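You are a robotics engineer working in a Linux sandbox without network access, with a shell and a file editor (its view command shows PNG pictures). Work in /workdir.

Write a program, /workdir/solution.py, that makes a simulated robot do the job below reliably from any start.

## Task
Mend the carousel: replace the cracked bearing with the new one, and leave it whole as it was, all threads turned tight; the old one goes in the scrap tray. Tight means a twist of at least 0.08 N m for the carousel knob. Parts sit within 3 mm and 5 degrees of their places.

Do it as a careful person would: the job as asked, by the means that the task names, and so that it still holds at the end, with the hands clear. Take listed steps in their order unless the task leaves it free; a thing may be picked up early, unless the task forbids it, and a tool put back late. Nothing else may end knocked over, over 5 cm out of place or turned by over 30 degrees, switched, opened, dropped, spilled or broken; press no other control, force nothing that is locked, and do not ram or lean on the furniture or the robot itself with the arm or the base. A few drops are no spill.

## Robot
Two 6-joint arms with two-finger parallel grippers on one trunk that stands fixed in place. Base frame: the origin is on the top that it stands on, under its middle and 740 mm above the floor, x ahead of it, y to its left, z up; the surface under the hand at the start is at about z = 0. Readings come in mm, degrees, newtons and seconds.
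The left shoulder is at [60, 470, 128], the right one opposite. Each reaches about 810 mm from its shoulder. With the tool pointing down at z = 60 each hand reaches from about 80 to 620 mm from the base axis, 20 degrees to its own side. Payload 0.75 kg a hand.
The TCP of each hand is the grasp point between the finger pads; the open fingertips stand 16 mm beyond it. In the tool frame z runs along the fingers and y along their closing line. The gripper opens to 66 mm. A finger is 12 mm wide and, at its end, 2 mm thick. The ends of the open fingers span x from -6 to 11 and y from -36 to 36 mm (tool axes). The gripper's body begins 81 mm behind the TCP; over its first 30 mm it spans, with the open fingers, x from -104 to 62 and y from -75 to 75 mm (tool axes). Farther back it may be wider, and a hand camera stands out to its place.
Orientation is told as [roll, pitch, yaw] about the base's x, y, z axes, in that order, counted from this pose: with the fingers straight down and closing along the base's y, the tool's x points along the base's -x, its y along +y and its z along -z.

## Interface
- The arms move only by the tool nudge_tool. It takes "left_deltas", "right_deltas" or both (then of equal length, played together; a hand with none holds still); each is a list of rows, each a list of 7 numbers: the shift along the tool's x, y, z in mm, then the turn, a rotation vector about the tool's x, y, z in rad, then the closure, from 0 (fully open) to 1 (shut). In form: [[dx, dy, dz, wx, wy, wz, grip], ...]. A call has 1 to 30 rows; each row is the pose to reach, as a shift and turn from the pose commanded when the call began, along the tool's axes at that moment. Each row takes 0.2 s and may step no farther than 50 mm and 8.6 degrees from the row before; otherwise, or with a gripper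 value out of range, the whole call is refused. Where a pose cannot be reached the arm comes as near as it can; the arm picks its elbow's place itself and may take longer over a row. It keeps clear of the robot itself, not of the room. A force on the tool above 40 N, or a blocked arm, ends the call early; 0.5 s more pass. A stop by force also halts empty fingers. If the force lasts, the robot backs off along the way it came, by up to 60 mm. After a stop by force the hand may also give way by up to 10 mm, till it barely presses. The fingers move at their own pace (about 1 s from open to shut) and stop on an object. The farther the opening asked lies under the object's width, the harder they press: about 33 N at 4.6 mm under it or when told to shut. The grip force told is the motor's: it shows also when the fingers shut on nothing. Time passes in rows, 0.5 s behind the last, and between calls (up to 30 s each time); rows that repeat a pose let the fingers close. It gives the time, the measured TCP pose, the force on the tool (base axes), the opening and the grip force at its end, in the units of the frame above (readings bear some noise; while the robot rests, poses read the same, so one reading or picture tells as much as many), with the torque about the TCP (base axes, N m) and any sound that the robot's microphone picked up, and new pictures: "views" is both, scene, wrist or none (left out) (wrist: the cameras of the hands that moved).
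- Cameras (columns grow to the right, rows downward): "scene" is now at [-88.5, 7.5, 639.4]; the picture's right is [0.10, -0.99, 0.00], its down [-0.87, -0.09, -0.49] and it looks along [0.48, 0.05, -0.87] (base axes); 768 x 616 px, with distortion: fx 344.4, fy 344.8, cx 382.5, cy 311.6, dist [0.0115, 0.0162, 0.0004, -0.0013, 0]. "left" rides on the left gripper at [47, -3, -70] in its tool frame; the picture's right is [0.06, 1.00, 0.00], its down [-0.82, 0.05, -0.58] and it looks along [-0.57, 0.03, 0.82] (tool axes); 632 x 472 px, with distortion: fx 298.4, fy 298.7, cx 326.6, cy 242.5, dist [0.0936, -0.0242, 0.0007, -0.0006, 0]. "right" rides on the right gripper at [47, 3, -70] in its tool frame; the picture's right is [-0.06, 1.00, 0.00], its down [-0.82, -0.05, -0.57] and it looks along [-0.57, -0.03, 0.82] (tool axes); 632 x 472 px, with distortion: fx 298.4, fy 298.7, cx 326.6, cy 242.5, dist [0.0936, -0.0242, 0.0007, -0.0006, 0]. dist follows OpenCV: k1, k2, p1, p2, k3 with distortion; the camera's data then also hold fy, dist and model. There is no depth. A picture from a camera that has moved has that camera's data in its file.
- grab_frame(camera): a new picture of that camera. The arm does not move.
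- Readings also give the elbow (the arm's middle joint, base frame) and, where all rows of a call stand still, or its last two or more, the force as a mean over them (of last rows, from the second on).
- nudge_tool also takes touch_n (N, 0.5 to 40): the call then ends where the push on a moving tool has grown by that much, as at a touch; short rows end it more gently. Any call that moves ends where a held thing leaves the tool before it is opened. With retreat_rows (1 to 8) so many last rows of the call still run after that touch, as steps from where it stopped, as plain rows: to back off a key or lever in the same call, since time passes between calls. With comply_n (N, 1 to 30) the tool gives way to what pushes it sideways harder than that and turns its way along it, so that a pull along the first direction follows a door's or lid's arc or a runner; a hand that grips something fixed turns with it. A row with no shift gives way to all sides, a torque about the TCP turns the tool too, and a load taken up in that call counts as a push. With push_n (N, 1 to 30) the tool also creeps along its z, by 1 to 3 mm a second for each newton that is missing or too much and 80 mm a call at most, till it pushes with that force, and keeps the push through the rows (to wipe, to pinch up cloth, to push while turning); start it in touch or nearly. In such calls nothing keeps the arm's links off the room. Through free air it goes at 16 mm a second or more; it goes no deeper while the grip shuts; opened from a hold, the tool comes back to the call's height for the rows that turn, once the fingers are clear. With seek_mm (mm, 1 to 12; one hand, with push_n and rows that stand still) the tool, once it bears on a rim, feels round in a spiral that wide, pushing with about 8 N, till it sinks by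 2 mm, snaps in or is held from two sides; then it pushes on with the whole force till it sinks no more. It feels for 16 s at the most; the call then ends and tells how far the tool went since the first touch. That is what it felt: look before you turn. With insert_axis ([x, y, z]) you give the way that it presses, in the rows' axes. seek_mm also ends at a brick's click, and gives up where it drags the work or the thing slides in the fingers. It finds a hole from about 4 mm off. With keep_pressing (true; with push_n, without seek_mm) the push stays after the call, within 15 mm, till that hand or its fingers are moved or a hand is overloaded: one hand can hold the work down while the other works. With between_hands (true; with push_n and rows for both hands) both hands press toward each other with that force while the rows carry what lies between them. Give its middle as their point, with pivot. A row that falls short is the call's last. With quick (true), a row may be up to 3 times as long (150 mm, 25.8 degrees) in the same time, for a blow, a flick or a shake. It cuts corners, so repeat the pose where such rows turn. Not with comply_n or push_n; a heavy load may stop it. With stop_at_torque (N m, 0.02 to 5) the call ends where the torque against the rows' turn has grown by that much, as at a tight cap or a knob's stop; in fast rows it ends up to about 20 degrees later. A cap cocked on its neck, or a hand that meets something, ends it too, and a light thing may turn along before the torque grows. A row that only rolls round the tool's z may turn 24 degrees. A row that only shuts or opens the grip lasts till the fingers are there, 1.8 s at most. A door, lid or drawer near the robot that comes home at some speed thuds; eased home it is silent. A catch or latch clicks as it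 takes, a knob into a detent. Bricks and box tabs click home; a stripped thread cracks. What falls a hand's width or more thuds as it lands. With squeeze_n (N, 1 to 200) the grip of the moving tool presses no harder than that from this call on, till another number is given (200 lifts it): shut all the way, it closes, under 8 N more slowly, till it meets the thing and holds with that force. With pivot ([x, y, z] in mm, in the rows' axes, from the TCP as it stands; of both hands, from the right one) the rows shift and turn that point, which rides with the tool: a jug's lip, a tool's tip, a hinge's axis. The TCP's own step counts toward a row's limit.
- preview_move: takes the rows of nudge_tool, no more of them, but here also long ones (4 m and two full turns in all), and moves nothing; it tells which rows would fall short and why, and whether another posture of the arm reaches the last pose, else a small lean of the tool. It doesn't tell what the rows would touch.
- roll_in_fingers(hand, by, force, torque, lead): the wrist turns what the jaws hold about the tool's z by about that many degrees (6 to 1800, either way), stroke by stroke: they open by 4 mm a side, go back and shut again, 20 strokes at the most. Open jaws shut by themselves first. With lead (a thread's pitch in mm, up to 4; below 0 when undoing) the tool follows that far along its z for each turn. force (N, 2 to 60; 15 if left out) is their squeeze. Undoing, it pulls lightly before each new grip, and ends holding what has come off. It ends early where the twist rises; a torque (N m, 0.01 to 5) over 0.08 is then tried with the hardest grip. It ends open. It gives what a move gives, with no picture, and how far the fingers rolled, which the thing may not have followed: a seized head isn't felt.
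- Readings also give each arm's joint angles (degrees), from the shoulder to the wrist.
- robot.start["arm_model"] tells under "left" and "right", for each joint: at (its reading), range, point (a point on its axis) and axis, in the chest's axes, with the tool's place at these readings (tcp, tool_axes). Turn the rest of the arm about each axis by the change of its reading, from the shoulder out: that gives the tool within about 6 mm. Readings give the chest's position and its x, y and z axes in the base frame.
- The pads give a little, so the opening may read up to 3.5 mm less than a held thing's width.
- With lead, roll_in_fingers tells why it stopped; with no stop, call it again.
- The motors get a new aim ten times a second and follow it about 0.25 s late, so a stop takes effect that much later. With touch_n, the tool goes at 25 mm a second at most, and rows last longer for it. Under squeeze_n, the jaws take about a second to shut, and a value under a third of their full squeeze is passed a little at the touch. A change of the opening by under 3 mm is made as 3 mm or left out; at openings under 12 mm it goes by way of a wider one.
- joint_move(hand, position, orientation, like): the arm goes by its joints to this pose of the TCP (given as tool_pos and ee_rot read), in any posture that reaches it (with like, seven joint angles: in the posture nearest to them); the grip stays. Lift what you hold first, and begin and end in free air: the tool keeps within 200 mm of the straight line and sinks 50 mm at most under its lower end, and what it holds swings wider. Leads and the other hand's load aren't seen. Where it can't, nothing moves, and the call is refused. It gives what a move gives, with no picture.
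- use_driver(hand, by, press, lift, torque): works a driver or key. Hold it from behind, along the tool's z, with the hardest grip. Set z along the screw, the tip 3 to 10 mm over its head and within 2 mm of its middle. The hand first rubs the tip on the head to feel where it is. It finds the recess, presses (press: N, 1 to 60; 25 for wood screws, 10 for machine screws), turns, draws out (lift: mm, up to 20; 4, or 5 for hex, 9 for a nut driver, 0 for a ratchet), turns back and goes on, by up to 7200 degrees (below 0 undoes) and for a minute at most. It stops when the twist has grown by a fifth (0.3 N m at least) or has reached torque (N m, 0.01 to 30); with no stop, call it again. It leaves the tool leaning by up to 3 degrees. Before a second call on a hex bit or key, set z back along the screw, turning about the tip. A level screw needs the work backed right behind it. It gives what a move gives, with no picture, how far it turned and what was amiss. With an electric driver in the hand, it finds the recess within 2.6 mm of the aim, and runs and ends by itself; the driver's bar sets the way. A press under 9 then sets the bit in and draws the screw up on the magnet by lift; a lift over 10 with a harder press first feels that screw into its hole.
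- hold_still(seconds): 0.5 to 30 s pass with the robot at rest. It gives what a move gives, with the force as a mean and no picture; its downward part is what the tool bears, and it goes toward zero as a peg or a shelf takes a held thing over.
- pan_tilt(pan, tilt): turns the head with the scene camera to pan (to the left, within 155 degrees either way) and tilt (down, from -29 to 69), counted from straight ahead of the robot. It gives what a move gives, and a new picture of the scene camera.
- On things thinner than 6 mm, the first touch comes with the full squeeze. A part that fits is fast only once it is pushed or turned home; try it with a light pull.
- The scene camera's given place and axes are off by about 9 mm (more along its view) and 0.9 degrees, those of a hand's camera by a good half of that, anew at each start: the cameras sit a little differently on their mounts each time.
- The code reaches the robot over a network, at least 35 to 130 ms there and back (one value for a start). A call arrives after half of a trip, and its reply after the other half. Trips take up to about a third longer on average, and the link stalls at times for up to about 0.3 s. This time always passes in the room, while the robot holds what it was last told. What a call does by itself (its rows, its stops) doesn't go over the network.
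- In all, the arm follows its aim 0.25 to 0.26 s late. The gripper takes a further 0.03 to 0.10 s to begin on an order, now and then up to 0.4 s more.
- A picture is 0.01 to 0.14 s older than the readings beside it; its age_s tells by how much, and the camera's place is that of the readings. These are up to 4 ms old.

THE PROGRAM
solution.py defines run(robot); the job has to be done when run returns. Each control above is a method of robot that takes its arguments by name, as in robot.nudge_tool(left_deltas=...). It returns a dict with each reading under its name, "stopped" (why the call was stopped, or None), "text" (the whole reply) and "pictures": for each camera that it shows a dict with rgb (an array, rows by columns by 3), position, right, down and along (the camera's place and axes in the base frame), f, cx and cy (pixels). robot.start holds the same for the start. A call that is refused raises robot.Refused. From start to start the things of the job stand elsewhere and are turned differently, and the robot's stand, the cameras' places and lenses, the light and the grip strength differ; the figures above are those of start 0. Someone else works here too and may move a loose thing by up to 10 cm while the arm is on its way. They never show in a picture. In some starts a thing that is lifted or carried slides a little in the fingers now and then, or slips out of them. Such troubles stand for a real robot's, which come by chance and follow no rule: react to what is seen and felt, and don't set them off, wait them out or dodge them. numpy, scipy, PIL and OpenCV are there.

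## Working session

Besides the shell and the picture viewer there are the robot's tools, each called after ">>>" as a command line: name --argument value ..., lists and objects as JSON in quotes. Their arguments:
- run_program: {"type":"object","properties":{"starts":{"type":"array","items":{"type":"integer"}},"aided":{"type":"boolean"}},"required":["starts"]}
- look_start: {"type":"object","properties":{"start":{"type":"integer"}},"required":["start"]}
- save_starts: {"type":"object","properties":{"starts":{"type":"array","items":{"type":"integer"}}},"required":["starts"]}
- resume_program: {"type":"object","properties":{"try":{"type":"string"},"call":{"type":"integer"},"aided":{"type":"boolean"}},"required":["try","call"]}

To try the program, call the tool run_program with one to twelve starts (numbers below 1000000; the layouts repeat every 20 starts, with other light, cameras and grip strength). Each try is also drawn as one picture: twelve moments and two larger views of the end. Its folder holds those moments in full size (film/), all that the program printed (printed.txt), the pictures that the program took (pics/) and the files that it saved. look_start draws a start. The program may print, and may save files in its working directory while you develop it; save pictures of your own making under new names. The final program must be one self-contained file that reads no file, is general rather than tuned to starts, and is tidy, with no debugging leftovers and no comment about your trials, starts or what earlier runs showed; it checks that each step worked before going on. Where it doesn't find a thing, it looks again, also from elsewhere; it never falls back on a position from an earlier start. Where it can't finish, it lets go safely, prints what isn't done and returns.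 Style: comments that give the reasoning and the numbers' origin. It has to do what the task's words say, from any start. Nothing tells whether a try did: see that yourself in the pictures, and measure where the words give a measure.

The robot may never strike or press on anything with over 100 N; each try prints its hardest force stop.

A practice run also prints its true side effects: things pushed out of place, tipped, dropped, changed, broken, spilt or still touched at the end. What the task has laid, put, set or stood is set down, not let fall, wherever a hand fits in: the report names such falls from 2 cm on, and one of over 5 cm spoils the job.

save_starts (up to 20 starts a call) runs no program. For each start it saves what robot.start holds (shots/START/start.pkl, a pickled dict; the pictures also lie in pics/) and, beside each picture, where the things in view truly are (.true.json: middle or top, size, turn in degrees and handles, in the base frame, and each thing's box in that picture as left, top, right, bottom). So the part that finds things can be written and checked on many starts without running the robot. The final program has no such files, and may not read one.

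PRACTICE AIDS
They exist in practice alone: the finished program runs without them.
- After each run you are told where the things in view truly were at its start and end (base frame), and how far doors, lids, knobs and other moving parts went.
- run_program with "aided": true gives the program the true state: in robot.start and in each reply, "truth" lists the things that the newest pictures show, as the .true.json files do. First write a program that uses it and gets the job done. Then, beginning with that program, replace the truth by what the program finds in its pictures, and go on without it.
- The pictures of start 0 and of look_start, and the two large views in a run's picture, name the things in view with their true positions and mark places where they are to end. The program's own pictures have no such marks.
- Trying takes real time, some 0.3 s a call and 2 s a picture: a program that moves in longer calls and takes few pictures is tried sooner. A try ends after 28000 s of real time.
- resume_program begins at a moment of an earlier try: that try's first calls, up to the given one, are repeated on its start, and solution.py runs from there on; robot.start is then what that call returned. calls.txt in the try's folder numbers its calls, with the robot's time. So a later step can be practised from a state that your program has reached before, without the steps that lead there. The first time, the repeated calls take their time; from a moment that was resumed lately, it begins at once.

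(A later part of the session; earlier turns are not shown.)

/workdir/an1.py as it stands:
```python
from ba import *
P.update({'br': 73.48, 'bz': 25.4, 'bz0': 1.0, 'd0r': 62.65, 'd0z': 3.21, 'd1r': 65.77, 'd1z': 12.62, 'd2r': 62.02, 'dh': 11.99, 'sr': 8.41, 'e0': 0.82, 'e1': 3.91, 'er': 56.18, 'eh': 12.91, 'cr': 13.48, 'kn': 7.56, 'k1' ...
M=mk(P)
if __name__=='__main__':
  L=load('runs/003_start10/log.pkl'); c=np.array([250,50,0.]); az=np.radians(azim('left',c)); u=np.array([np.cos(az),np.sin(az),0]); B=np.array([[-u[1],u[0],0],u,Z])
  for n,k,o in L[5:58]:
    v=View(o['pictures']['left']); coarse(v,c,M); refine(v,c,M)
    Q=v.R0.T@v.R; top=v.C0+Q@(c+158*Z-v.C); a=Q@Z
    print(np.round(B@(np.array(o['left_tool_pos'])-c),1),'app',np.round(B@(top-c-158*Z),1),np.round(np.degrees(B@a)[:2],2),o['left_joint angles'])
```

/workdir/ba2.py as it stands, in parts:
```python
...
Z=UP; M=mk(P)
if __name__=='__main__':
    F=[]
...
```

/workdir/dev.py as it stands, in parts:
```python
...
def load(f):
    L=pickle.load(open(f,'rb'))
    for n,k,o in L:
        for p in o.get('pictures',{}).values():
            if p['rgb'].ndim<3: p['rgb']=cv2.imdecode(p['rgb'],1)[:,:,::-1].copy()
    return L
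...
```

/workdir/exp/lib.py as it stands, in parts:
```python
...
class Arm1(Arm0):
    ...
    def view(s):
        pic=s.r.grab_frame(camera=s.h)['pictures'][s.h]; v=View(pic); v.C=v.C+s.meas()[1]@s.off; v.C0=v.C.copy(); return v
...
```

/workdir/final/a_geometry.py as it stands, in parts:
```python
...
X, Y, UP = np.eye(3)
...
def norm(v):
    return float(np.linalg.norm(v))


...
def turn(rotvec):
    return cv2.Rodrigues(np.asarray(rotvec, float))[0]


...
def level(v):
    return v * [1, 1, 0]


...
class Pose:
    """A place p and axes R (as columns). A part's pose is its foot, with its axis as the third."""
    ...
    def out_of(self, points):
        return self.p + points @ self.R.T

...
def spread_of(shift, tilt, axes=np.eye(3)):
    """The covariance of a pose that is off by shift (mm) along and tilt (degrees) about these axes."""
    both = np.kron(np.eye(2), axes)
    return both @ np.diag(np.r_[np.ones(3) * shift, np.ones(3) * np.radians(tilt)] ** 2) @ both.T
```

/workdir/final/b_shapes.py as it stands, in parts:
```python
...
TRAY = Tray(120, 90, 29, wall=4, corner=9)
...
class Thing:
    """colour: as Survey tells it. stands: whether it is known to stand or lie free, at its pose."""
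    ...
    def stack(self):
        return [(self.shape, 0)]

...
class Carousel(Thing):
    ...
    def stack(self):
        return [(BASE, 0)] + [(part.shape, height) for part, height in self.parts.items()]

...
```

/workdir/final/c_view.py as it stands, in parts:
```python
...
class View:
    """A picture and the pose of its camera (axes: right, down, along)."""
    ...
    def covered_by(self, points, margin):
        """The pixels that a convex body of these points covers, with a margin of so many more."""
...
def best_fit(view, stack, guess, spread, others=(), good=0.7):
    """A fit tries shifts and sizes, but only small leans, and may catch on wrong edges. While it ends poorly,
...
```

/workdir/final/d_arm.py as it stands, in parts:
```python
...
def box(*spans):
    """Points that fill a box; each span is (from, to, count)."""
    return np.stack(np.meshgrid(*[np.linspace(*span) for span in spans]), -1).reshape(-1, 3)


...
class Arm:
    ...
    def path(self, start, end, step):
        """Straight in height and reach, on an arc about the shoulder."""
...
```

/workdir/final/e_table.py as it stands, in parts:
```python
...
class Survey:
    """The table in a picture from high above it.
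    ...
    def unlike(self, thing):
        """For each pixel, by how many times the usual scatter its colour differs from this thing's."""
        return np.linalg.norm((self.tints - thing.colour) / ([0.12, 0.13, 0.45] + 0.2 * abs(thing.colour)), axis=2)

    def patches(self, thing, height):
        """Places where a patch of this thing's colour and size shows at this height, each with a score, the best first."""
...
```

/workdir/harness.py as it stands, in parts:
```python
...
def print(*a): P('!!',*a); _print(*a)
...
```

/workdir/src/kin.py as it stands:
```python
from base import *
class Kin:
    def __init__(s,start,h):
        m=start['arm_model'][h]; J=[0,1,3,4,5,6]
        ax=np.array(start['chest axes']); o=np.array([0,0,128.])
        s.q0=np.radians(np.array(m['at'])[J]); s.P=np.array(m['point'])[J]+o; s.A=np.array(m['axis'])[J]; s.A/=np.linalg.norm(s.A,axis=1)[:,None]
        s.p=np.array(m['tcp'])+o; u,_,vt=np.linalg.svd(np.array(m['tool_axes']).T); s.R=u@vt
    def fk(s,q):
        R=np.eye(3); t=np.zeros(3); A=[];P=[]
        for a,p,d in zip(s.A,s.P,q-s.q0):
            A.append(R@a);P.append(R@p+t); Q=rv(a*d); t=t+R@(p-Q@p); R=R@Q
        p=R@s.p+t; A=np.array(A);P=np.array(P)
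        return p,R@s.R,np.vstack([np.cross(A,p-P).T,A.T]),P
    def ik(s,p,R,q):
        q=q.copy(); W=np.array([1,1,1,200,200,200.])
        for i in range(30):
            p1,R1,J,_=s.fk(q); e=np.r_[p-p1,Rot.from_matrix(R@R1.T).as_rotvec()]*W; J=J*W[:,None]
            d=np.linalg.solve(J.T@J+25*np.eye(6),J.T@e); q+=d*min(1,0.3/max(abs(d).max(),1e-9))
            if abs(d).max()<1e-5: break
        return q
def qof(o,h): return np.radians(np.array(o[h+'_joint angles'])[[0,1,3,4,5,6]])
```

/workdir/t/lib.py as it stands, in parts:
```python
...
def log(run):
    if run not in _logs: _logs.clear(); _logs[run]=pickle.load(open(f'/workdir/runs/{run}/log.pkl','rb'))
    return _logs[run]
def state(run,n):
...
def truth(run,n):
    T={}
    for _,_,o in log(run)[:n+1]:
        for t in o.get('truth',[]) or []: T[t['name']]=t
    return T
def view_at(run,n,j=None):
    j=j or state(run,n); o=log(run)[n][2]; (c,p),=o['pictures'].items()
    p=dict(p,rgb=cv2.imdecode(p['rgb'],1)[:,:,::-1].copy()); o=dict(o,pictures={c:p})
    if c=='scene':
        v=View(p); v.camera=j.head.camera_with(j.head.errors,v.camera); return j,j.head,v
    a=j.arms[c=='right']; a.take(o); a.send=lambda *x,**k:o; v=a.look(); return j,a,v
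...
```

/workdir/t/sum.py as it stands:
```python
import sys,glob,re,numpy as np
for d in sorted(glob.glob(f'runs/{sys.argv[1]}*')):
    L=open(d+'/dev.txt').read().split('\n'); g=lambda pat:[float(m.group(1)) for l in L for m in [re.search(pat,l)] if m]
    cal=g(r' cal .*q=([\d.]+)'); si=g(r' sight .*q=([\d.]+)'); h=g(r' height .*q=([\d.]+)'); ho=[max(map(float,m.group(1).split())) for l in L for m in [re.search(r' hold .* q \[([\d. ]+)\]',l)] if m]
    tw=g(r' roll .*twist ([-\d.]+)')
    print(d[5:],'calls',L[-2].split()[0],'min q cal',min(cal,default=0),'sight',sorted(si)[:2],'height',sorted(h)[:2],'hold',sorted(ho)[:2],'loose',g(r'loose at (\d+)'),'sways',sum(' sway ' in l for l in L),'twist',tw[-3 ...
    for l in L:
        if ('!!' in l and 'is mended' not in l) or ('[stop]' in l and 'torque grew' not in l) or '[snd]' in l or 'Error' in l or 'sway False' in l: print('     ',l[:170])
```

>>> run_program --starts '[60,61,62,63,64,65,66,67,68,69]' --aided true

```text
start 60: the program ran to its end; ended at 1148 s after 726 calls; force stops 0; side effects: none; picture: runs/031_start60/film.png
truly, at the start (base frame, mm): new bearing middle [239.0, -128.0, 8.0], turned -87.0 degrees; ring dish middle [300.0, 150.0, 63.0], turned -90.0 degrees; earring disc middle [300.0, 150.0, 124.0], turned -90.0 degrees; walnut collar middle [300.0, 150.0, 142.0], turned -90.0 degrees; carousel knob middle [300.0, 150.0, 162.0], turned -90.0 degrees; scrap top [354.0, -14.0, 4.0], turned 162.0 degrees; marble carousel base middle [300.0, 150.0, 79.0], turned -90.0 degrees; scrap tray middle [354.0, -14.0, 15.0], turned 162.0 degrees; leaflet middle [590.0, 154.0, 133.0], turned -95.0 degrees; ball of yarn middle [640.0, -410.0, 39.0], turned -78.0 degrees
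truly, at the end (base frame, mm): ring dish middle [301.0, 150.0, 63.0], turned -91.0 degrees; earring disc middle [300.0, 151.0, 124.0], turned -92.0 degrees; walnut collar middle [300.0, 151.0, 142.0], turned -90.0 degrees; carousel knob middle [300.0, 151.0, 162.0], turned 144.0 degrees; cracked bearing middle [358.0, -5.0, 12.0], turned -105.0 degrees; scrap top [355.0, -13.0, 4.0], turned 162.0 degrees; marble carousel base middle [300.0, 151.0, 79.0], turned -89.0 degrees; ball of yarn middle [640.0, -410.0, 39.0], turned -78.0 degrees
solution.py:852: RuntimeWarning: overflow encountered in multiply
  return CELL * cv2.distanceTransform(np.uint8(~cells), cv2.DIST_L2, 5)
The carousel is mended, and the cracked bearing is in the scrap tray.

start 61: the program ran to its end; ended at 1245 s after 756 calls; force stops 0; side effects: none; picture: runs/031_start61/film.png
truly, at the start (base frame, mm): new bearing middle [290.0, -34.0, 8.0], turned 26.0 degrees; ring dish middle [300.0, 100.0, 63.0], turned -90.0 degrees; earring disc middle [300.0, 100.0, 124.0], turned -90.0 degrees; walnut collar middle [300.0, 100.0, 142.0], turned -90.0 degrees; carousel knob middle [300.0, 100.0, 162.0], turned -90.0 degrees; scrap top [306.0, -177.0, 4.0], turned -72.0 degrees; marble carousel base middle [300.0, 100.0, 79.0], turned -90.0 degrees; scrap tray middle [306.0, -177.0, 15.0], turned -72.0 degrees; leaflet middle [536.0, 149.0, 133.0], turned -94.0 degrees
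truly, at the end (base frame, mm): ring dish middle [302.0, 100.0, 63.0], turned -93.0 degrees; earring disc middle [302.0, 100.0, 124.0], turned -100.0 degrees; walnut collar middle [302.0, 100.0, 142.0], turned -91.0 degrees; carousel knob middle [301.0, 100.0, 162.0], turned 82.0 degrees; cracked bearing middle [307.0, -177.0, 12.0], turned -128.0 degrees; scrap top [307.0, -175.0, 4.0], turned -72.0 degrees; scrap tray middle [307.0, -175.0, 15.0], turned -72.0 degrees; ball of yarn middle [640.0, -460.0, 39.0], turned -78.0 degrees
solution.py:852: RuntimeWarning: overflow encountered in multiply
  return CELL * cv2.distanceTransform(np.uint8(~cells), cv2.DIST_L2, 5)
The carousel is mended, and the cracked bearing is in the scrap tray.

start 62: the program ran to its end; ended at 1245 s after 752 calls; force stops 0; side effects: none; picture: runs/031_start62/film.png
truly, at the start (base frame, mm): new bearing middle [338.0, 22.0, 8.0], turned -17.0 degrees; ring dish middle [250.0, 150.0, 63.0], turned -90.0 degrees; earring disc middle [250.0, 150.0, 124.0], turned -90.0 degrees; walnut collar middle [250.0, 150.0, 142.0], turned -90.0 degrees; carousel knob middle [250.0, 150.0, 162.0], turned -90.0 degrees; scrap top [196.0, -132.0, 4.0], turned 135.0 degrees; leaflet middle [526.0, 248.0, 133.0], turned -92.0 degrees; marble carousel base middle [250.0, 150.0, 79.0], turned -90.0 degrees; ball of yarn middle [590.0, -410.0, 39.0], turned -78.0 degrees
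truly, at the end (base frame, mm): ring dish middle [254.0, 149.0, 63.0], turned -95.0 degrees; earring disc middle [254.0, 149.0, 124.0], turned -92.0 degrees; walnut collar middle [254.0, 150.0, 142.0], turned -110.0 degrees; carousel knob middle [254.0, 150.0, 162.0], turned 137.0 degrees; cracked bearing middle [196.0, -123.0, 12.0], turned -98.0 degrees; scrap top [198.0, -128.0, 4.0], turned 135.0 degrees; leaflet middle [526.0, 248.0, 133.0], turned -92.0 degrees; ball of yarn middle [590.0, -410.0, 39.0], turned -78.0 degrees; marble carousel base middle [254.0, 150.0, 79.0], turned -90.0 degrees
solution.py:852: RuntimeWarning: overflow encountered in multiply
  return CELL * cv2.distanceTransform(np.uint8(~cells), cv2.DIST_L2, 5)
The carousel is mended, and the cracked bearing is in the scrap tray.

start 63: the program ran to its end; ended at 1303 s after 780 calls; force stops 0; side effects: none; picture: runs/031_start63/film.png
truly, at the start (base frame, mm): new bearing middle [273.0, -37.0, 8.0], turned 97.0 degrees; ring dish middle [300.0, 100.0, 63.0], turned -90.0 degrees; earring disc middle [300.0, 100.0, 124.0], turned -90.0 degrees; walnut collar middle [300.0, 100.0, 142.0], turned -90.0 degrees; carousel knob middle [300.0, 100.0, 162.0], turned -90.0 degrees; scrap top [446.0, -117.0, 4.0], turned -103.0 degrees; marble carousel base middle [300.0, 100.0, 79.0], turned -90.0 degrees; leaflet middle [558.0, 202.0, 133.0], turned -83.0 degrees; scrap tray middle [446.0, -117.0, 15.0], turned -103.0 degrees
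truly, at the end (base frame, mm): ring dish middle [300.0, 100.0, 63.0], turned -91.0 degrees; earring disc middle [300.0, 100.0, 124.0], turned -92.0 degrees; walnut collar middle [300.0, 100.0, 142.0], turned -93.0 degrees; carousel knob middle [300.0, 100.0, 162.0], turned 140.0 degrees; cracked bearing middle [454.0, -117.0, 12.0], turned -162.0 degrees; scrap top [448.0, -116.0, 4.0], turned -103.0 degrees; leaflet middle [558.0, 202.0, 133.0], turned -83.0 degrees; ball of yarn middle [640.0, -460.0, 39.0], turned -78.0 degrees
solution.py:852: RuntimeWarning: overflow encountered in multiply
  return CELL * cv2.distanceTransform(np.uint8(~cells), cv2.DIST_L2, 5)
Trouble: the ring dish is not where it was.
The carousel is mended, and the cracked bearing is in the scrap tray.

start 64: the program ran to its end; ended at 1240 s after 758 calls; force stops 0; side effects: none; picture: runs/031_start64/film.png
truly, at the start (base frame, mm): new bearing middle [95.0, -120.0, 8.0], turned 8.0 degrees; ring dish middle [200.0, 50.0, 63.0], turned -90.0 degrees; earring disc middle [200.0, 50.0, 124.0], turned -90.0 degrees; walnut collar middle [200.0, 50.0, 142.0], turned -90.0 degrees; carousel knob middle [200.0, 50.0, 162.0], turned -90.0 degrees; scrap top [247.0, -132.0, 4.0], turned -15.0 degrees; leaflet middle [448.0, 47.0, 133.0], turned -92.0 degrees; scrap tray middle [247.0, -132.0, 15.0], turned -15.0 degrees; marble carousel base middle [200.0, 50.0, 79.0], turned -90.0 degrees
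truly, at the end (base frame, mm): ring dish middle [195.0, 53.0, 63.0], turned -93.0 degrees; earring disc middle [195.0, 53.0, 124.0], turned -92.0 degrees; walnut collar middle [195.0, 54.0, 142.0], turned -91.0 degrees; carousel knob middle [195.0, 54.0, 162.0], turned 79.0 degrees; cracked bearing middle [253.0, -131.0, 12.0], turned -106.0 degrees; scrap top [248.0, -130.0, 4.0], turned -15.0 degrees; ball of yarn middle [540.0, -510.0, 39.0], turned -78.0 degrees; thread spool middle [540.0, 590.0, 22.0], turned -90.0 degrees; thread spool middle [540.0, 650.0, 22.0], turned -90.0 degrees
solution.py:852: RuntimeWarning: overflow encountered in multiply
  return CELL * cv2.distanceTransform(np.uint8(~cells), cv2.DIST_L2, 5)
The carousel is mended, and the cracked bearing is in the scrap tray.

start 65: the program ran to its end; ended at 1649 s after 1046 calls; force stops 0; side effects: none; picture: runs/031_start65/film.png
truly, at the start (base frame, mm): new bearing middle [230.0, -18.0, 8.0], turned -137.0 degrees; ring dish middle [250.0, 100.0, 63.0], turned -90.0 degrees; earring disc middle [250.0, 100.0, 124.0], turned -90.0 degrees; walnut collar middle [250.0, 100.0, 142.0], turned -90.0 degrees; carousel knob middle [250.0, 100.0, 162.0], turned -90.0 degrees; scrap top [344.0, -162.0, 4.0], turned -106.0 degrees; leaflet middle [502.0, 211.0, 133.0], turned -99.0 degrees; marble carousel base middle [250.0, 100.0, 79.0], turned -90.0 degrees; scrap tray middle [344.0, -162.0, 15.0], turned -106.0 degrees
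truly, at the end (base frame, mm): ring dish middle [243.0, 101.0, 63.0], turned -94.0 degrees; earring disc middle [244.0, 102.0, 124.0], turned -93.0 degrees; walnut collar middle [244.0, 101.0, 142.0], turned -94.0 degrees; carousel knob middle [244.0, 102.0, 162.0], turned 77.0 degrees; cracked bearing middle [179.0, -59.0, 8.0], turned -64.0 degrees; scrap top [337.0, -161.0, 4.0], turned -104.0 degrees; leaflet middle [502.0, 211.0, 133.0], turned -99.0 degrees; ball of yarn middle [590.0, -460.0, 39.0], turned -78.0 degrees; scrap tray middle [337.0, -161.0, 15.0], turned -104.0 degrees; thread spool middle [590.0, 640.0, 22.0], turned -90.0 degrees
solution.py:852: RuntimeWarning: overflow encountered in multiply
  return CELL * cv2.distanceTransform(np.uint8(~cells), cv2.DIST_L2, 5)
Trouble: the scrap tray is not where it was.
Trouble: a place is out of the right arm's reach.
Trouble: a place is out of the right arm's reach.
Trouble: a place is out of the right arm's reach.
Trouble: a place is out of the right arm's reach.
Trouble: a place is out of the right arm's reach.
Trouble: a place is out of the right arm's reach.
Not done: the cracked bearing is not in the scrap tray.

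start 66: the program ran to its end; ended at 1227 s after 750 calls; force stops 0; side effects: none; picture: runs/031_start66/film.png
truly, at the start (base frame, mm): new bearing middle [287.0, -287.0, 8.0], turned 45.0 degrees; ring dish middle [250.0, 0.0, 63.0], turned -90.0 degrees; earring disc middle [250.0, 0.0, 124.0], turned -90.0 degrees; walnut collar middle [250.0, 0.0, 142.0], turned -90.0 degrees; carousel knob middle [250.0, 0.0, 162.0], turned -90.0 degrees; scrap top [260.0, -161.0, 4.0], turned 9.0 degrees; scrap tray middle [260.0, -161.0, 15.0], turned 9.0 degrees; thread spool middle [590.0, 540.0, 22.0], turned -90.0 degrees; thread spool middle [590.0, 600.0, 22.0], turned -90.0 degrees; marble carousel base middle [250.0, 0.0, 79.0], turned -90.0 degrees; ball of yarn middle [590.0, -560.0, 39.0], turned -78.0 degrees; leaflet middle [564.0, 54.0, 133.0], turned -89.0 degrees
truly, at the end (base frame, mm): ring dish middle [245.0, 6.0, 63.0], turned -92.0 degrees; earring disc middle [245.0, 6.0, 124.0], turned -90.0 degrees; walnut collar middle [245.0, 6.0, 142.0], turned -89.0 degrees; carousel knob middle [245.0, 6.0, 162.0], turned 142.0 degrees; cracked bearing middle [261.0, -153.0, 12.0], turned -88.0 degrees; scrap top [262.0, -158.0, 4.0], turned 9.0 degrees; ball of yarn middle [590.0, -560.0, 39.0], turned -78.0 degrees; thread spool middle [590.0, 540.0, 22.0], turned -90.0 degrees; scrap tray middle [262.0, -158.0, 15.0], turned 9.0 degrees; thread spool middle [590.0, 600.0, 22.0], turned -90.0 degrees
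solution.py:852: RuntimeWarning: overflow encountered in multiply
  return CELL * cv2.distanceTransform(np.uint8(~cells), cv2.DIST_L2, 5)
The carousel is mended, and the cracked bearing is in the scrap tray.

start 67: the program ran to its end; ended at 1377 s after 843 calls; force stops 0; side effects: none; picture: runs/031_start67/film.png
truly, at the start (base frame, mm): new bearing middle [220.0, -125.0, 8.0], turned -8.0 degrees; ring dish middle [300.0, 150.0, 63.0], turned -90.0 degrees; earring disc middle [300.0, 150.0, 124.0], turned -90.0 degrees; walnut collar middle [300.0, 150.0, 142.0], turned -90.0 degrees; carousel knob middle [300.0, 150.0, 162.0], turned -90.0 degrees; scrap top [330.0, -55.0, 4.0], turned -68.0 degrees; marble carousel base middle [300.0, 150.0, 79.0], turned -90.0 degrees; scrap tray middle [330.0, -55.0, 15.0], turned -68.0 degrees; leaflet middle [606.0, 103.0, 133.0], turned -89.0 degrees; ball of yarn middle [640.0, -410.0, 39.0], turned -78.0 degrees
truly, at the end (base frame, mm): ring dish middle [301.0, 150.0, 63.0], turned -95.0 degrees; earring disc middle [301.0, 150.0, 124.0], turned -96.0 degrees; walnut collar middle [301.0, 150.0, 142.0], turned -93.0 degrees; carousel knob middle [301.0, 150.0, 162.0], turned 128.0 degrees; cracked bearing middle [338.0, -51.0, 12.0], turned -128.0 degrees; scrap top [331.0, -54.0, 4.0], turned -68.0 degrees; marble carousel base middle [301.0, 150.0, 79.0], turned -91.0 degrees; ball of yarn middle [640.0, -410.0, 39.0], turned -78.0 degrees
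solution.py:852: RuntimeWarning: overflow encountered in multiply
  return CELL * cv2.distanceTransform(np.uint8(~cells), cv2.DIST_L2, 5)
The carousel is mended, and the cracked bearing is in the scrap tray.

start 68: the program ran to its end; ended at 2610 s after 1424 calls; force stops 0; side effects: none; picture: runs/031_start68/film.png
truly, at the start (base frame, mm): new bearing middle [88.0, -200.0, 8.0], turned -148.0 degrees; ring dish middle [250.0, 50.0, 63.0], turned -90.0 degrees; earring disc middle [250.0, 50.0, 124.0], turned -90.0 degrees; walnut collar middle [250.0, 50.0, 142.0], turned -90.0 degrees; carousel knob middle [250.0, 50.0, 162.0], turned -90.0 degrees; scrap top [314.0, -152.0, 4.0], turned 98.0 degrees; marble carousel base middle [250.0, 50.0, 79.0], turned -90.0 degrees; scrap tray middle [314.0, -152.0, 15.0], turned 98.0 degrees; leaflet middle [518.0, 57.0, 133.0], turned -80.0 degrees
truly, at the end (base frame, mm): ring dish middle [242.0, 58.0, 63.0], turned -90.0 degrees; earring disc middle [242.0, 59.0, 124.0], turned -85.0 degrees; walnut collar middle [242.0, 59.0, 142.0], turned -85.0 degrees; carousel knob middle [243.0, 58.0, 162.0], turned -145.0 degrees; cracked bearing middle [324.0, -147.0, 12.0], turned -150.0 degrees; scrap top [316.0, -150.0, 4.0], turned 98.0 degrees; ball of yarn middle [590.0, -510.0, 39.0], turned -78.0 degrees; thread spool middle [590.0, 590.0, 22.0], turned -90.0 degrees; scrap tray middle [316.0, -150.0, 15.0], turned 98.0 degrees; thread spool middle [590.0, 650.0, 22.0], turned -90.0 degrees
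solution.py:852: RuntimeWarning: overflow encountered in multiply
  return CELL * cv2.distanceTransform(np.uint8(~cells), cv2.DIST_L2, 5)
Trouble: the left arm was stopped: stopped in row 4 (left hand): the held thing left the tool; the commanded pose is now the measured one.
Trouble: the knob is not on the spindle.
Trouble: the carousel knob is nowhere to be seen.
Trouble: the carousel knob is nowhere to be seen.
Trouble: the carousel knob is nowhere to be seen.
Trouble: the left arm was stopped: stopped in row 11 (left hand): the held thing left the tool; the commanded pose is now the measured one.
Trouble: the carousel knob is not where it was set down.
Trouble: the left arm fell short of a pose.
The carousel is mended, and the cracked bearing is in the scrap tray.

start 69: the program ran to its end; ended at 1282 s after 779 calls; force stops 0; side effects: none; picture: runs/031_start69/film.png
truly, at the start (base frame, mm): new bearing middle [276.0, -57.0, 8.0], turned -76.0 degrees; ring dish middle [300.0, 100.0, 63.0], turned -90.0 degrees; earring disc middle [300.0, 100.0, 124.0], turned -90.0 degrees; walnut collar middle [300.0, 100.0, 142.0], turned -90.0 degrees; carousel knob middle [300.0, 100.0, 162.0], turned -90.0 degrees; scrap top [129.0, -38.0, 4.0], turned 77.0 degrees; leaflet middle [496.0, 190.0, 133.0], turned -88.0 degrees; marble carousel base middle [300.0, 100.0, 79.0], turned -90.0 degrees; scrap tray middle [129.0, -38.0, 15.0], turned 77.0 degrees
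truly, at the end (base frame, mm): ring dish middle [301.0, 99.0, 63.0], turned -90.0 degrees; earring disc middle [302.0, 99.0, 124.0], turned -93.0 degrees; walnut collar middle [301.0, 99.0, 142.0], turned -93.0 degrees; carousel knob middle [301.0, 99.0, 162.0], turned 142.0 degrees; cracked bearing middle [126.0, -34.0, 12.0], turned -24.0 degrees; scrap top [129.0, -36.0, 4.0], turned 76.0 degrees; leaflet middle [496.0, 190.0, 133.0], turned -88.0 degrees; ball of yarn middle [640.0, -460.0, 39.0], turned -78.0 degrees
solution.py:852: RuntimeWarning: overflow encountered in multiply
  return CELL * cv2.distanceTransform(np.uint8(~cells), cv2.DIST_L2, 5)
Trouble: the walnut collar is not where it was.
The carousel is mended, and the cracked bearing is in the scrap tray.
```

```bash
cd /workdir && python t/sum.py 031 | cut -c1-220; grep -n "!!\|places\|room\|== \|spot\|find\|tray" runs/031_start65/dev.txt | sed -n 18,75p | cut -c1-200
```

```text
031_start60 calls 726 min q cal 0.79 sight [0.72, 0.72] height [0.68, 0.7] hold [0.7, 0.7] loose [20.0] sways 2 twist [0.26, 0.24, 0.31]
031_start61 calls 756 min q cal 0.74 sight [0.6, 0.62] height [0.7, 0.71] hold [0.7, 0.7] loose [18.0] sways 3 twist [0.2, 0.28, 0.29]
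031_start62 calls 752 min q cal 0.78 sight [0.68, 0.68] height [0.68, 0.73] hold [0.68, 0.7] loose [20.0] sways 4 twist [0.26, 0.24, 0.24]
      367   sway False 2
031_start63 calls 780 min q cal 0.77 sight [0.01, 0.31] height [0.31, 0.71] hold [0.68, 0.7] loose [12.0] sways 1 twist [0.24, 0.25, 0.32]
      409 !! Trouble: the ring dish is not where it was.
031_start64 calls 758 min q cal 0.74 sight [0.63, 0.64] height [0.71, 0.73] hold [0.61, 0.66] loose [20.0] sways 0 twist [0.16, 0.18, 0.34]
031_start65 calls 1046 min q cal 0.74 sight [0.34, 0.51] height [0.62, 0.69] hold [0.53, 0.66] loose [18.0] sways 10 twist [0.2, 0.22, 0.3]
      385   sway False 2
      804 !! Trouble: the scrap tray is not where it was.
      829 !! Trouble: a place is out of the right arm's reach.
      869 !! Trouble: a place is out of the right arm's reach.
      910 !! Trouble: a place is out of the right arm's reach.
      949 !! Trouble: a place is out of the right arm's reach.
      988 !! Trouble: a place is out of the right arm's reach.
      1023 !! Trouble: a place is out of the right arm's reach.
      1046 !! Not done: the cracked bearing is not in the scrap tray.
031_start66 calls 750 min q cal 0.82 sight [0.66, 0.69] height [0.72, 0.73] hold [0.67, 0.69] loose [22.0] sways 2 twist [0.2, 0.23, 0.25]
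031_start67 calls 843 min q cal 0.81 sight [0.59, 0.6] height [0.7, 0.71] hold [0.66, 0.66] loose [24.0] sways 14 twist [0.23, 0.24, 0.3]
031_start68 calls 1424 min q cal 0.74 sight [0.49, 0.51] height [0.14, 0.17] hold [0.67, 0.71] loose [20.0] sways 5 twist [0.25, 0.24, 0.3]
      530    [stop] stopped in row 4 (left hand): the held thing left the tool; the commanded pose is now the measured one
      530 !! Trouble: the left arm was stopped: stopped in row 4 (left hand): the held thing left the tool; the commanded pose is now the measured one.
      700 !! Trouble: the knob is not on the spindle.
      778 !! Trouble: the carousel knob is nowhere to be seen.
      856 !! Trouble: the carousel knob is nowhere to be seen.
      930 !! Trouble: the carousel knob is nowhere to be seen.
      1065    [stop] stopped in row 11 (left hand): the held thing left the tool; the commanded pose is now the measured one
      1065    [snd] heard: thud
      1065 !! Trouble: the left arm was stopped: stopped in row 11 (left hand): the held thing left the tool; the commanded pose is now the measured one.
      1117 !! Trouble: the carousel knob is not where it was set down.
      1177 !! Trouble: the left arm fell short of a pose.
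      1283   sway False 2
031_start69 calls 779 min q cal 0.72 sight [0.0, 0.53] height [0.38, 0.68] hold [0.7, 0.7] loose [20.0] sways 2 twist [0.18, 0.27, 0.31]
      568 !! Trouble: the walnut collar is not where it was.
101:154 == set_down t=282
102:154   room l 12.0 [ -7.  -7. 143.  -0.  44.  -0.] tilt 0
113:171 == pull_off walnut collar t=308
114:171   room l 12.0 [ 64.  -3. 111.  -0.  47.  -0.] tilt 25
115:172   room l 12.0 [ 64. -10. 104.   0.  76.  -0.] tilt 10
122:184 == set_down t=328
123:184   room l 12.0 [ 14. -17. 158.   0.  13.  -0.] tilt 26
134:200 == pull_off earring disc t=348
135:200   room l 12.0 [ 64.  -2. 114.  -0.  44.  -0.] tilt 25
136:201   room l 12.0 [ 64. -10. 104.   0.  76.  -0.] tilt 10
143:214 == set_down t=370
144:214   room l 12.0 [ 41.  -9. 148.   0.  16.  -0.] tilt 25
154:229 == pull_off spacer sleeve t=388
155:229   room l 12.0 [ 64.  -0. 117.  -0.  38.  -0.] tilt 25
156:230   room l 12.0 [ 64. -10. 104.   0.  76.  -0.] tilt 10
163:242 == set_down t=408
164:242   room l 12.0 [  2. -11. 149.   0.  16.  -0.] tilt 26
174:257 == pull_off ring dish t=428
175:257   room l 12.0 [ 64.   3. 120.  -0.  32.  -0.] tilt 25
176:258   room l 12.0 [ 64. -10. 104.   0.  76.  -0.] tilt 10
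183:273 == set_down t=457
184:273   room l 12.0 [ 86. -14. 152.   0.  17.  -0.] tilt 25
194:288 == hold_down t=474
195:289   room l 12.0 [ 64. -10. 104.   0.  76.  -0.] tilt 10
204:300 == pull_off cracked bearing t=494
205:300   room r 12.0 [72. 30. 92.  0. 12. -0.] tilt 45
206:301   room r 12.0 [72. 30. 50. -0. 90. -0.] tilt 10
222:330 == scrap t=546
223:330   room r 12.0 [ 48. -12. 106.  -0.  76.  -0.] tilt 10
224:333   sight r scrap tray q=0.51 [ 339.07 -177.35    0.11] d [10.97 -6.66  0.11] lean [ 0.01 -0.01] [([344.0, -162.0, 15.0], -106.0, 0, 333)]
225:333 == set_down t=552
226:333   room r 12.0 [ 42.   9. 123.  23.  27. -44.] tilt 25
237:348 == put_on new bearing t=569
238:348   room r 12.0 [ 70.  18. 124.  -0.  -6.  -0.] tilt 45
239:348   room r 12.0 [72. 30. 50. -0. 90. -0.] tilt 10
242:354 == pick_up new bearing t=581
243:355   room r 12.0 [70.  3. 89. -0. 78. -0.] tilt 10
341:448 == put_on ring dish t=706
342:448   room l 12.0 [ 85. -14. 151.   0.  18.  -0.] tilt 25
343:450   room l 12.0 [ 64. -10. 104.   0.  76.  -0.] tilt 10
346:454 == pick_up ring dish t=722
347:455   room l 12.0 [ 85. -36. 125.   0.  81.  -0.] tilt 10
384:503 == put_on spacer sleeve t=782
385:503   room l 12.0 [  2. -10. 148.   0.  18.  -0.] tilt 25
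386:503   room l 12.0 [ 64. -10. 104.   0.  76.  -0.] tilt 10
389:508 == pick_up spacer sleeve t=789
390:509   room l 12.0 [  2. -32. 123.   0.  80.  -0.] tilt 10
424:558 == put_on earring disc t=858
425:558   room l 12.0 [ 41.  -9. 148.  -0.  16.  -0.] tilt 25
426:558   room l 12.0 [ 64. -10. 104.   0.  76.  -0.] tilt 10
429:564 == pick_up earring disc t=866
430:565   room l 12.0 [ 41. -32. 123.   0.  80.  -0.] tilt 10
458:607 == put_on walnut collar t=922
459:607   room l 12.0 [ 15. -15. 156.  -1.  14.   2.] tilt 25
460:607   room l 12.0 [ 64. -10. 104.   0.  76.  -0.] tilt 10
463:613 == pick_up walnut collar t=930
464:614   room l 12.0 [ 15. -40. 127.   0.  83.  -0.] tilt 10
488:652 == put_on carousel knob t=983
```

```bash
cd /workdir && grep -n "find\|tray\|cracked" runs/031_start65/dev.txt | cut -c1-230 | sed -n 1,40p; ls runs/031_start65/fits | grep -i "tray\|find"
```

```text
3:7   find carousel (np.float64(0.76), array([274.01, 106.07,   4.18]), array([-0.01, -0.01,  1.  ])) [([250.0, 100.0, 79.0], -90.0, 0, 2)]
16:33 == locate scrap tray t=84
17:34   find scrap tray (np.float64(0.62), array([ 328.1 , -170.68,   -0.4 ]), array([-0., -0.,  1.])) [([344.0, -162.0, 15.0], -106.0, 0, 34)]
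204:300 == pull_off cracked bearing t=494
221:325   hold cracked bearing w 33.9 q [0.83 0.83] in [ 0.03  0.   -0.93] d [-0.04 -0.05  0.28] 1.1 at [243.71 100.74 169.93] [([250.0, 100.0, 178.0], -90.0, 1, 325)]
224:333   sight r scrap tray q=0.51 [ 339.07 -177.35    0.11] d [10.97 -6.66  0.11] lean [ 0.01 -0.01] [([344.0, -162.0, 15.0], -106.0, 0, 333)]
227:336   hold cracked bearing w 33.9 q [0.73 0.76] in [-0.01 -0.05 -0.66] d [-0.14 -0.02  0.41] -0.4 at [ 339.97 -177.02   45.33] [([346.0, -176.0, 54.0], -92.0, 21, 336)]
236:348   recog r cracked bearing q=0.86 s=0.76 col=1.5 [ 341.44 -175.13    9.6 ] at [ 340.28 -174.      4.  ] lean 2 [([345.0, -177.0, 12.0], -96.0, 0, 348)]
584:804   sight r scrap tray q=0.34 [ 352.3  -180.12    0.08] d [13.23 -2.78 -0.03] lean [ 0.02 -0.01] [([344.0, -161.0, 15.0], -106.0, 0, 804)]
585:804 !! Trouble: the scrap tray is not where it was.
587:809 == locate scrap tray t=1288
588:810   find scrap tray (np.float64(0.83), array([ -76.6 , -489.88,   -2.84]), array([-0., -0.,  1.])) [([344.0, -161.0, 15.0], -106.0, 0, 810)]
590:811 == pick_up cracked bearing t=1290
592:814   sight r cracked bearing q=0.89 [ 341.72 -175.5     0.79] d [ 0.14 -0.53 -0.81] lean [0.07 0.04] [([345.0, -177.0, 12.0], -96.0, 0, 814)]
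593:817   sight r cracked bearing q=0.69 [ 340.88 -174.29    2.38] d [-0.84  1.21  1.58] lean [-0.52 -0.  ] [([345.0, -177.0, 12.0], -96.0, 0, 817)]
594:819   sight r cracked bearing q=0.53 [ 340.43 -174.97    2.73] d [-0.45 -0.68  0.35] lean [-0.52  0.31] [([345.0, -177.0, 12.0], -96.0, 0, 819)]
597:829   hold cracked bearing w 33.9 q [0.49 0.5  0.5  0.45 0.34 0.51 0.36 0.37 0.53 0.35 0.38] in [ 4.2   0.   -0.01] d [0.96 0.73 0.37] -0.8 at [ 341.88 -185.26   11.75] [([346.0, -189.0, 21.0], -94.0, 2, 829)]
604:832   spot cracked bearing [170. -60.   0.]
606:836   hold cracked bearing w 33.9 q [0.7  0.76] in [5.15 0.73 0.36] d [ 0.4  -0.64 -0.18] -0.8 at [169.35 -59.62  34.12] [([175.0, -63.0, 43.0], -66.0, 1, 836)]
615:850   recog r cracked bearing q=0.84 s=0.80 col=1.5 [172.63 -58.99   7.04] at [172.75 -57.99   0.  ] lean 1 [([179.0, -62.0, 8.0], -66.0, 0, 850)]
617:855 == pick_up cracked bearing t=1361
619:858   sight r cracked bearing q=0.91 [173.66 -59.67  -0.57] d [ 0.97 -0.84  0.39] lean [-0.09  0.01] [([179.0, -62.0, 8.0], -66.0, 0, 858)]
620:861   sight r cracked bearing q=0.82 [172.47 -58.79  -0.67] d [-1.19  0.88 -0.1 ] lean [-0.48 -0.24] [([179.0, -62.0, 8.0], -66.0, 0, 861)]
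621:863   sight r cracked bearing q=0.72 [172.49 -59.2   -0.78] d [ 0.02 -0.41 -0.12] lean [-0.24 -0.02] [([179.0, -62.0, 8.0], -66.0, 0, 863)]
624:869   hold cracked bearing w 34.3 q [0.82 0.82] in [-0.59  0.   -0.94] d [-0.28 -0.12 -0.22] 0.0 at [174.15 -59.19  19.02] [([181.0, -61.0, 27.0], -66.0, 0, 869)]
631:872   spot cracked bearing [170. -60.   0.]
633:876   hold cracked bearing w 34.3 q [0.79 0.79] in [-0.87 -0.12 -1.16] d [ 0.04 -0.03  0.13] 0.4 at [171.13 -59.38  36.12] [([178.0, -61.0, 45.0], -67.0, 0, 876)]
642:888   recog r cracked bearing q=0.82 s=0.78 col=1.6 [168.8  -53.81   7.03] at [169.01 -56.89   0.  ] lean 1 [([175.0, -58.0, 8.0], -65.0, 0, 888)]
644:893 == pick_up cracked bearing t=1417
646:896   sight r cracked bearing q=0.90 [169.45 -55.62  -0.53] d [ 0.53 -1.96  0.44] lean [-0.08 -0.07] [([175.0, -58.0, 8.0], -65.0, 0, 896)]
647:899   sight r cracked bearing q=0.73 [168.32 -54.79  -0.78] d [-1.13  0.84 -0.25] lean [-0.27 -0.29] [([175.0, -58.0, 8.0], -65.0, 0, 899)]
648:901   sight r cracked bearing q=0.71 [168.52 -55.05  -0.71] d [ 0.2  -0.27  0.07] lean [-0.47 -0.13] [([175.0, -58.0, 8.0], -65.0, 0, 901)]
651:910   hold cracked bearing w 34.3 q [0.81 0.8 ] in [-0.96 -0.    0.07] d [ 0.33 -0.15 -0.69] 0.3 at [167.29 -57.69  18.79] [([174.0, -59.0, 27.0], -65.0, 0, 910)]
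658:913   spot cracked bearing [170. -60.   0.]
660:917   hold cracked bearing w 34.3 q [0.78 0.78] in [-0.63 -0.15 -0.62] d [ 0.1   0.01 -0.  ] 0.4 at [173.56 -58.89  35.41] [([180.0, -61.0, 44.0], -66.0, 0, 917)]
668:928   recog r cracked bearing q=0.85 s=0.82 col=1.5 [169.58 -56.12   6.92] at [169.45 -57.95   0.  ] lean 1 [([176.0, -60.0, 8.0], -65.0, 0, 928)]
670:933 == pick_up cracked bearing t=1479
672:936   sight r cracked bearing q=0.86 [170.34 -57.75  -0.64] d [ 0.64 -1.78  0.44] lean [-0.09 -0.03] [([176.0, -60.0, 8.0], -65.0, 0, 936)]
673:939   sight r cracked bearing q=0.76 [169.29 -57.28  -0.56] d [-1.05  0.46  0.08] lean [-0.29 -0.48] [([176.0, -60.0, 8.0], -65.0, 0, 939)]
674:941   sight r cracked bearing q=0.71 [169.49 -57.2   -0.68] d [ 0.2   0.08 -0.11] lean [-0.38  0.02] [([176.0, -60.0, 8.0], -65.0, 0, 941)]
0007_find.jpg
0034_find.jpg
0333_tray.jpg
0804_tray.jpg
0810_find.jpg
```

```bash
cd /workdir && python - <<'EOF'
import cv2,numpy as np
d='runs/031_start65/fits/'
ims=[cv2.imread(d+f) for f in ('0034_find.jpg','0333_tray.jpg','0804_tray.jpg','0810_find.jpg')]
a=ims[0][350:750,750:1350]; b=ims[3][500:1200,900:1536]
r=lambda i:cv2.resize(i,(632,472),interpolation=cv2.INTER_AREA)
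cv2.imwrite('v/a.png',np.vstack([np.hstack([r(a),r(ims[1])]),np.hstack([r(ims[2]),r(b)])]))
EOF
```

```text
(no output)
```

View /workdir/v/a.png

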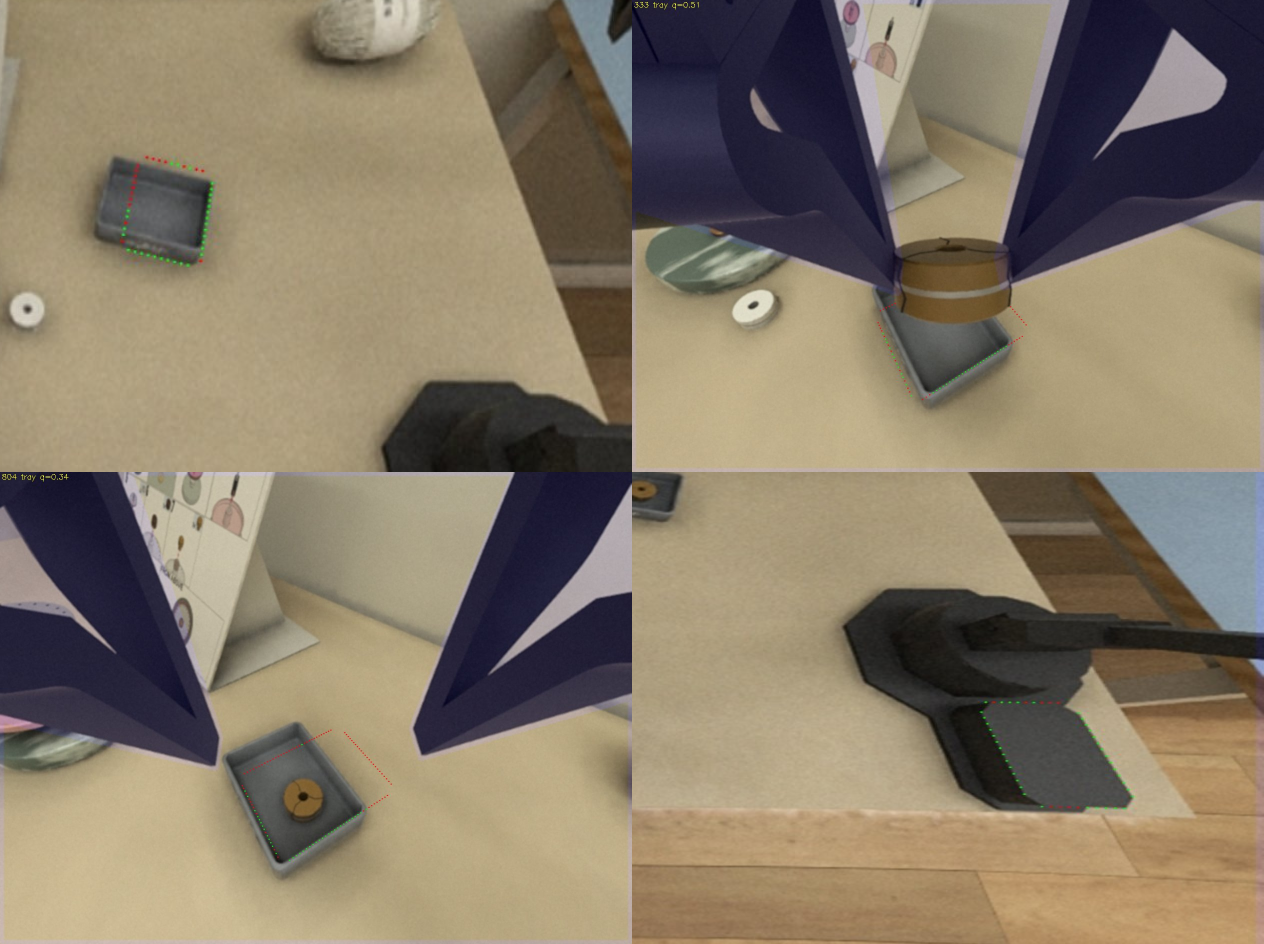

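```bash
cd /workdir && cat > t/trayset.py <<'EOF'
# collects head views (after calibration) with the true tray pose in the program's frame
from lib import *
out=[]
for d in sorted(glob.glob('/workdir/runs/02[4-9]*')+glob.glob('/workdir/runs/03*')):
    run=os.path.basename(d)
    try:
        ks=sorted(int(f[:-4]) for f in os.listdir(d+'/snap')); j=state(run,ks[1]); L=log(run)
        if j.carousel.pose is None or ks[1]<25: continue
    except Exception as e: continue
    ns=[i for i in range(25,len(L)) if 'scene' in L[i][2].get('pictures',{}) and L[i][1].get('pan')==0]
    T0=truth(run,ks[1]); off=np.r_[j.carousel.pose.p[:2]-T0['marble carousel base']['centre'][:2],0]
    for n in sorted({ns[0],ns[-1]}) if ns else []:
        T=truth(run,n); _,_,v=view_at(run,n,j)
        if n!=ns[0] and T.get('cracked bearing',{}).get('centre',[0,0,99])[2]>20: continue
        p=L[n][2]['pictures']['scene']; out.append((run,n,p,v.camera.p,v.camera.R,level(np.array(T['scrap']['centre']))+off,T['scrap']['yaw']))
pickle.dump(out,open('t/trayset.pkl','wb')); print(len(out))
EOF
./py t/trayset.py
cat > t/tray.py <<'EOF'
from lib import *
from multiprocessing import Pool
D=pickle.load(open('t/trayset.pkl','rb'))
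tray=Thing("scrap tray", TRAY, (-0.28, 0.53, -1.05))
def mk(d):
    run,n,p,cp,cR,pos,yaw=d; v=View(dict(p,rgb=cv2.imdecode(p['rgb'],1)[:,:,::-1].copy())); v.camera=Pose(cp,cR); return v
def region(S,fit):
    pts=fit.pose.out_of(box((-60,60,2),(-45,45,2),(0,29,2)))
    inner=S.view.covered_by(pts,1); ring=S.view.covered_by(pts,7)&~inner
    like=np.exp(-0.5*(S.unlike(tray)/2)**2)
    return like[inner].mean(),like[ring].mean()
def one(d):
    v=mk(d); S=Survey(v); good=[];bad=[]
    for k,(sc,place) in enumerate(S.patches(tray,20)[:6]):
        for yaw in np.arange(0,np.pi,np.pi/12):
            f=best_fit(v,tray.stack(),Pose(place,turn(yaw*UP)),spread_of([17,17,6],[1,1,8]),good=0.45)
            dy=(np.degrees(np.arctan2(f.pose.R[1,0],f.pose.R[0,0]))-d[6]+90)%180-90
            i,o=region(S,f); r=(round(f.score*(i-o),2),round(f.score,2),round(f.quality,2),round(i,2),round(o,2),k,round(dy),round(norm(level(f.pose.p-d[5]))))
            (good if abs(dy)<8 and r[-1]<10 else bad).append(tuple(map(float,r)))
    return d[0],d[1],max(good,default=None),max(bad),max(b[1] for b in bad if b[5]==0)
if __name__=='__main__':
    cv2.setNumThreads(1)
    R=Pool(4).map(one,D)
    R.sort(key=lambda r:(r[2][0] if r[2] else 0)-r[3][0])
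    for r in R[:14]: print(*r)
    print('min good',[min(r[2][i] for r in R if r[2]) for i in range(5)],'max good rank',max(r[2][5] for r in R if r[2]),'max bad',max(r[3][0] for r in R))
EOF
time ./py t/tray.py
```

```text
Traceback (most recent call last):
  File "/workdir/t/trayset.py", line 15, in <module>
    p=L[n][2]['pictures']['scene']; out.append((run,n,p,v.camera.p,v.camera.R,level(np.array(T['scrap']['centre']))+off,T['scrap']['yaw']))
                                                                                             ~~~~~~~~~~^^^^^^^^^^
KeyError: 'centre'
Traceback (most recent call last):
  File "/workdir/t/tray.py", line 3, in <module>
    D=pickle.load(open('t/trayset.pkl','rb'))
                  ~~~~^^^^^^^^^^^^^^^^^^^^^^
FileNotFoundError: [Errno 2] No such file or directory: 't/trayset.pkl'

real	0m0.334s
user	0m0.405s
sys	0m0.051s
```

```bash
cd /workdir && sed -i "s/T\['scrap'\]\['centre'\]/T['scrap'].get('top') or T['scrap']['centre']/" t/trayset.py && ./py t/trayset.py && time ./py t/tray.py
```

```text
77
031_start69 589 (0.26, 0.6499999761581421, 0.65, 0.78, 0.38, 0.0, 1.0, 3.0) (0.31, 0.7599999904632568, 0.86, 0.7, 0.3, 1.0, -75.0, 497.0) 0.5299999713897705
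029_start49 1162 (0.26, 0.6700000166893005, 0.68, 0.78, 0.4, 1.0, -1.0, 3.0) (0.3, 0.7099999785423279, 0.9, 0.78, 0.36, 0.0, -77.0, 497.0) 0.7099999785423279
026_start42 836 (0.3, 0.7300000190734863, 0.73, 0.77, 0.35, 1.0, 0.0, 3.0) (0.31, 0.6899999976158142, 0.7, 0.75, 0.31, 0.0, 45.0, 458.0) 0.6899999976158142
030_start59 917 (0.29, 0.8199999928474426, 0.9, 0.73, 0.37, 1.0, -1.0, 2.0) (0.29, 0.7099999785423279, 0.78, 0.72, 0.3, 0.0, 13.0, 579.0) 0.7099999785423279
031_start65 34 (0.27, 0.5299999713897705, 0.54, 0.83, 0.32, 0.0, 0.0, 3.0) (0.27, 0.7699999809265137, 0.9, 0.71, 0.36, 1.0, -73.0, 529.0) 0.5400000214576721
029_start49 33 (0.29, 0.6100000143051147, 0.64, 0.89, 0.41, 0.0, -3.0, 3.0) (0.28, 0.6899999976158142, 0.85, 0.79, 0.38, 1.0, -77.0, 496.0) 0.5299999713897705
030_start56 617 (0.36, 0.8199999928474426, 0.83, 0.75, 0.32, 1.0, -1.0, 5.0) (0.35, 0.800000011920929, 0.93, 0.74, 0.31, 0.0, 80.0, 425.0) 0.800000011920929
030_start55 663 (0.36, 0.8299999833106995, 0.83, 0.76, 0.33, 0.0, 0.0, 2.0) (0.34, 0.7599999904632568, 0.93, 0.68, 0.23, 1.0, 56.0, 482.0) 0.7699999809265137
029_start50 38 (0.33, 0.6499999761581421, 0.67, 0.87, 0.36, 0.0, -3.0, 3.0) (0.3, 0.7599999904632568, 0.84, 0.74, 0.34, 1.0, -81.0, 505.0) 0.5
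031_start69 33 (0.34, 0.7099999785423279, 0.71, 0.88, 0.4, 0.0, 0.0, 4.0) (0.31, 0.75, 0.84, 0.71, 0.3, 1.0, -76.0, 494.0) 0.5400000214576721
030_start57 473 (0.32, 0.7599999904632568, 0.77, 0.78, 0.36, 1.0, 0.0, 2.0) (0.28, 0.7699999809265137, 0.92, 0.74, 0.38, 0.0, -89.0, 524.0) 0.7699999809265137
030_start58 831 (0.34, 0.8399999737739563, 0.86, 0.75, 0.34, 0.0, -1.0, 4.0) (0.3, 0.800000011920929, 0.9, 0.69, 0.31, 1.0, -72.0, 516.0) 0.5
024_start31 739 (0.39, 0.8799999952316284, 0.88, 0.77, 0.33, 1.0, 0.0, 2.0) (0.34, 0.8500000238418579, 0.95, 0.76, 0.36, 0.0, 73.0, 382.0) 0.8500000238418579
026_start39 706 (0.24, 0.6700000166893005, 0.67, 0.71, 0.35, 0.0, 0.0, 2.0) (0.19, 0.5600000023841858, 0.67, 0.67, 0.33, 1.0, 12.0, 575.0) 0.5400000214576721
min good [0.24, 0.5299999713897705, 0.54, 0.71, 0.23] max good rank 1.0 max bad 0.4
real	1m42.939s
user	3m13.981s
sys	0m2.049s
```

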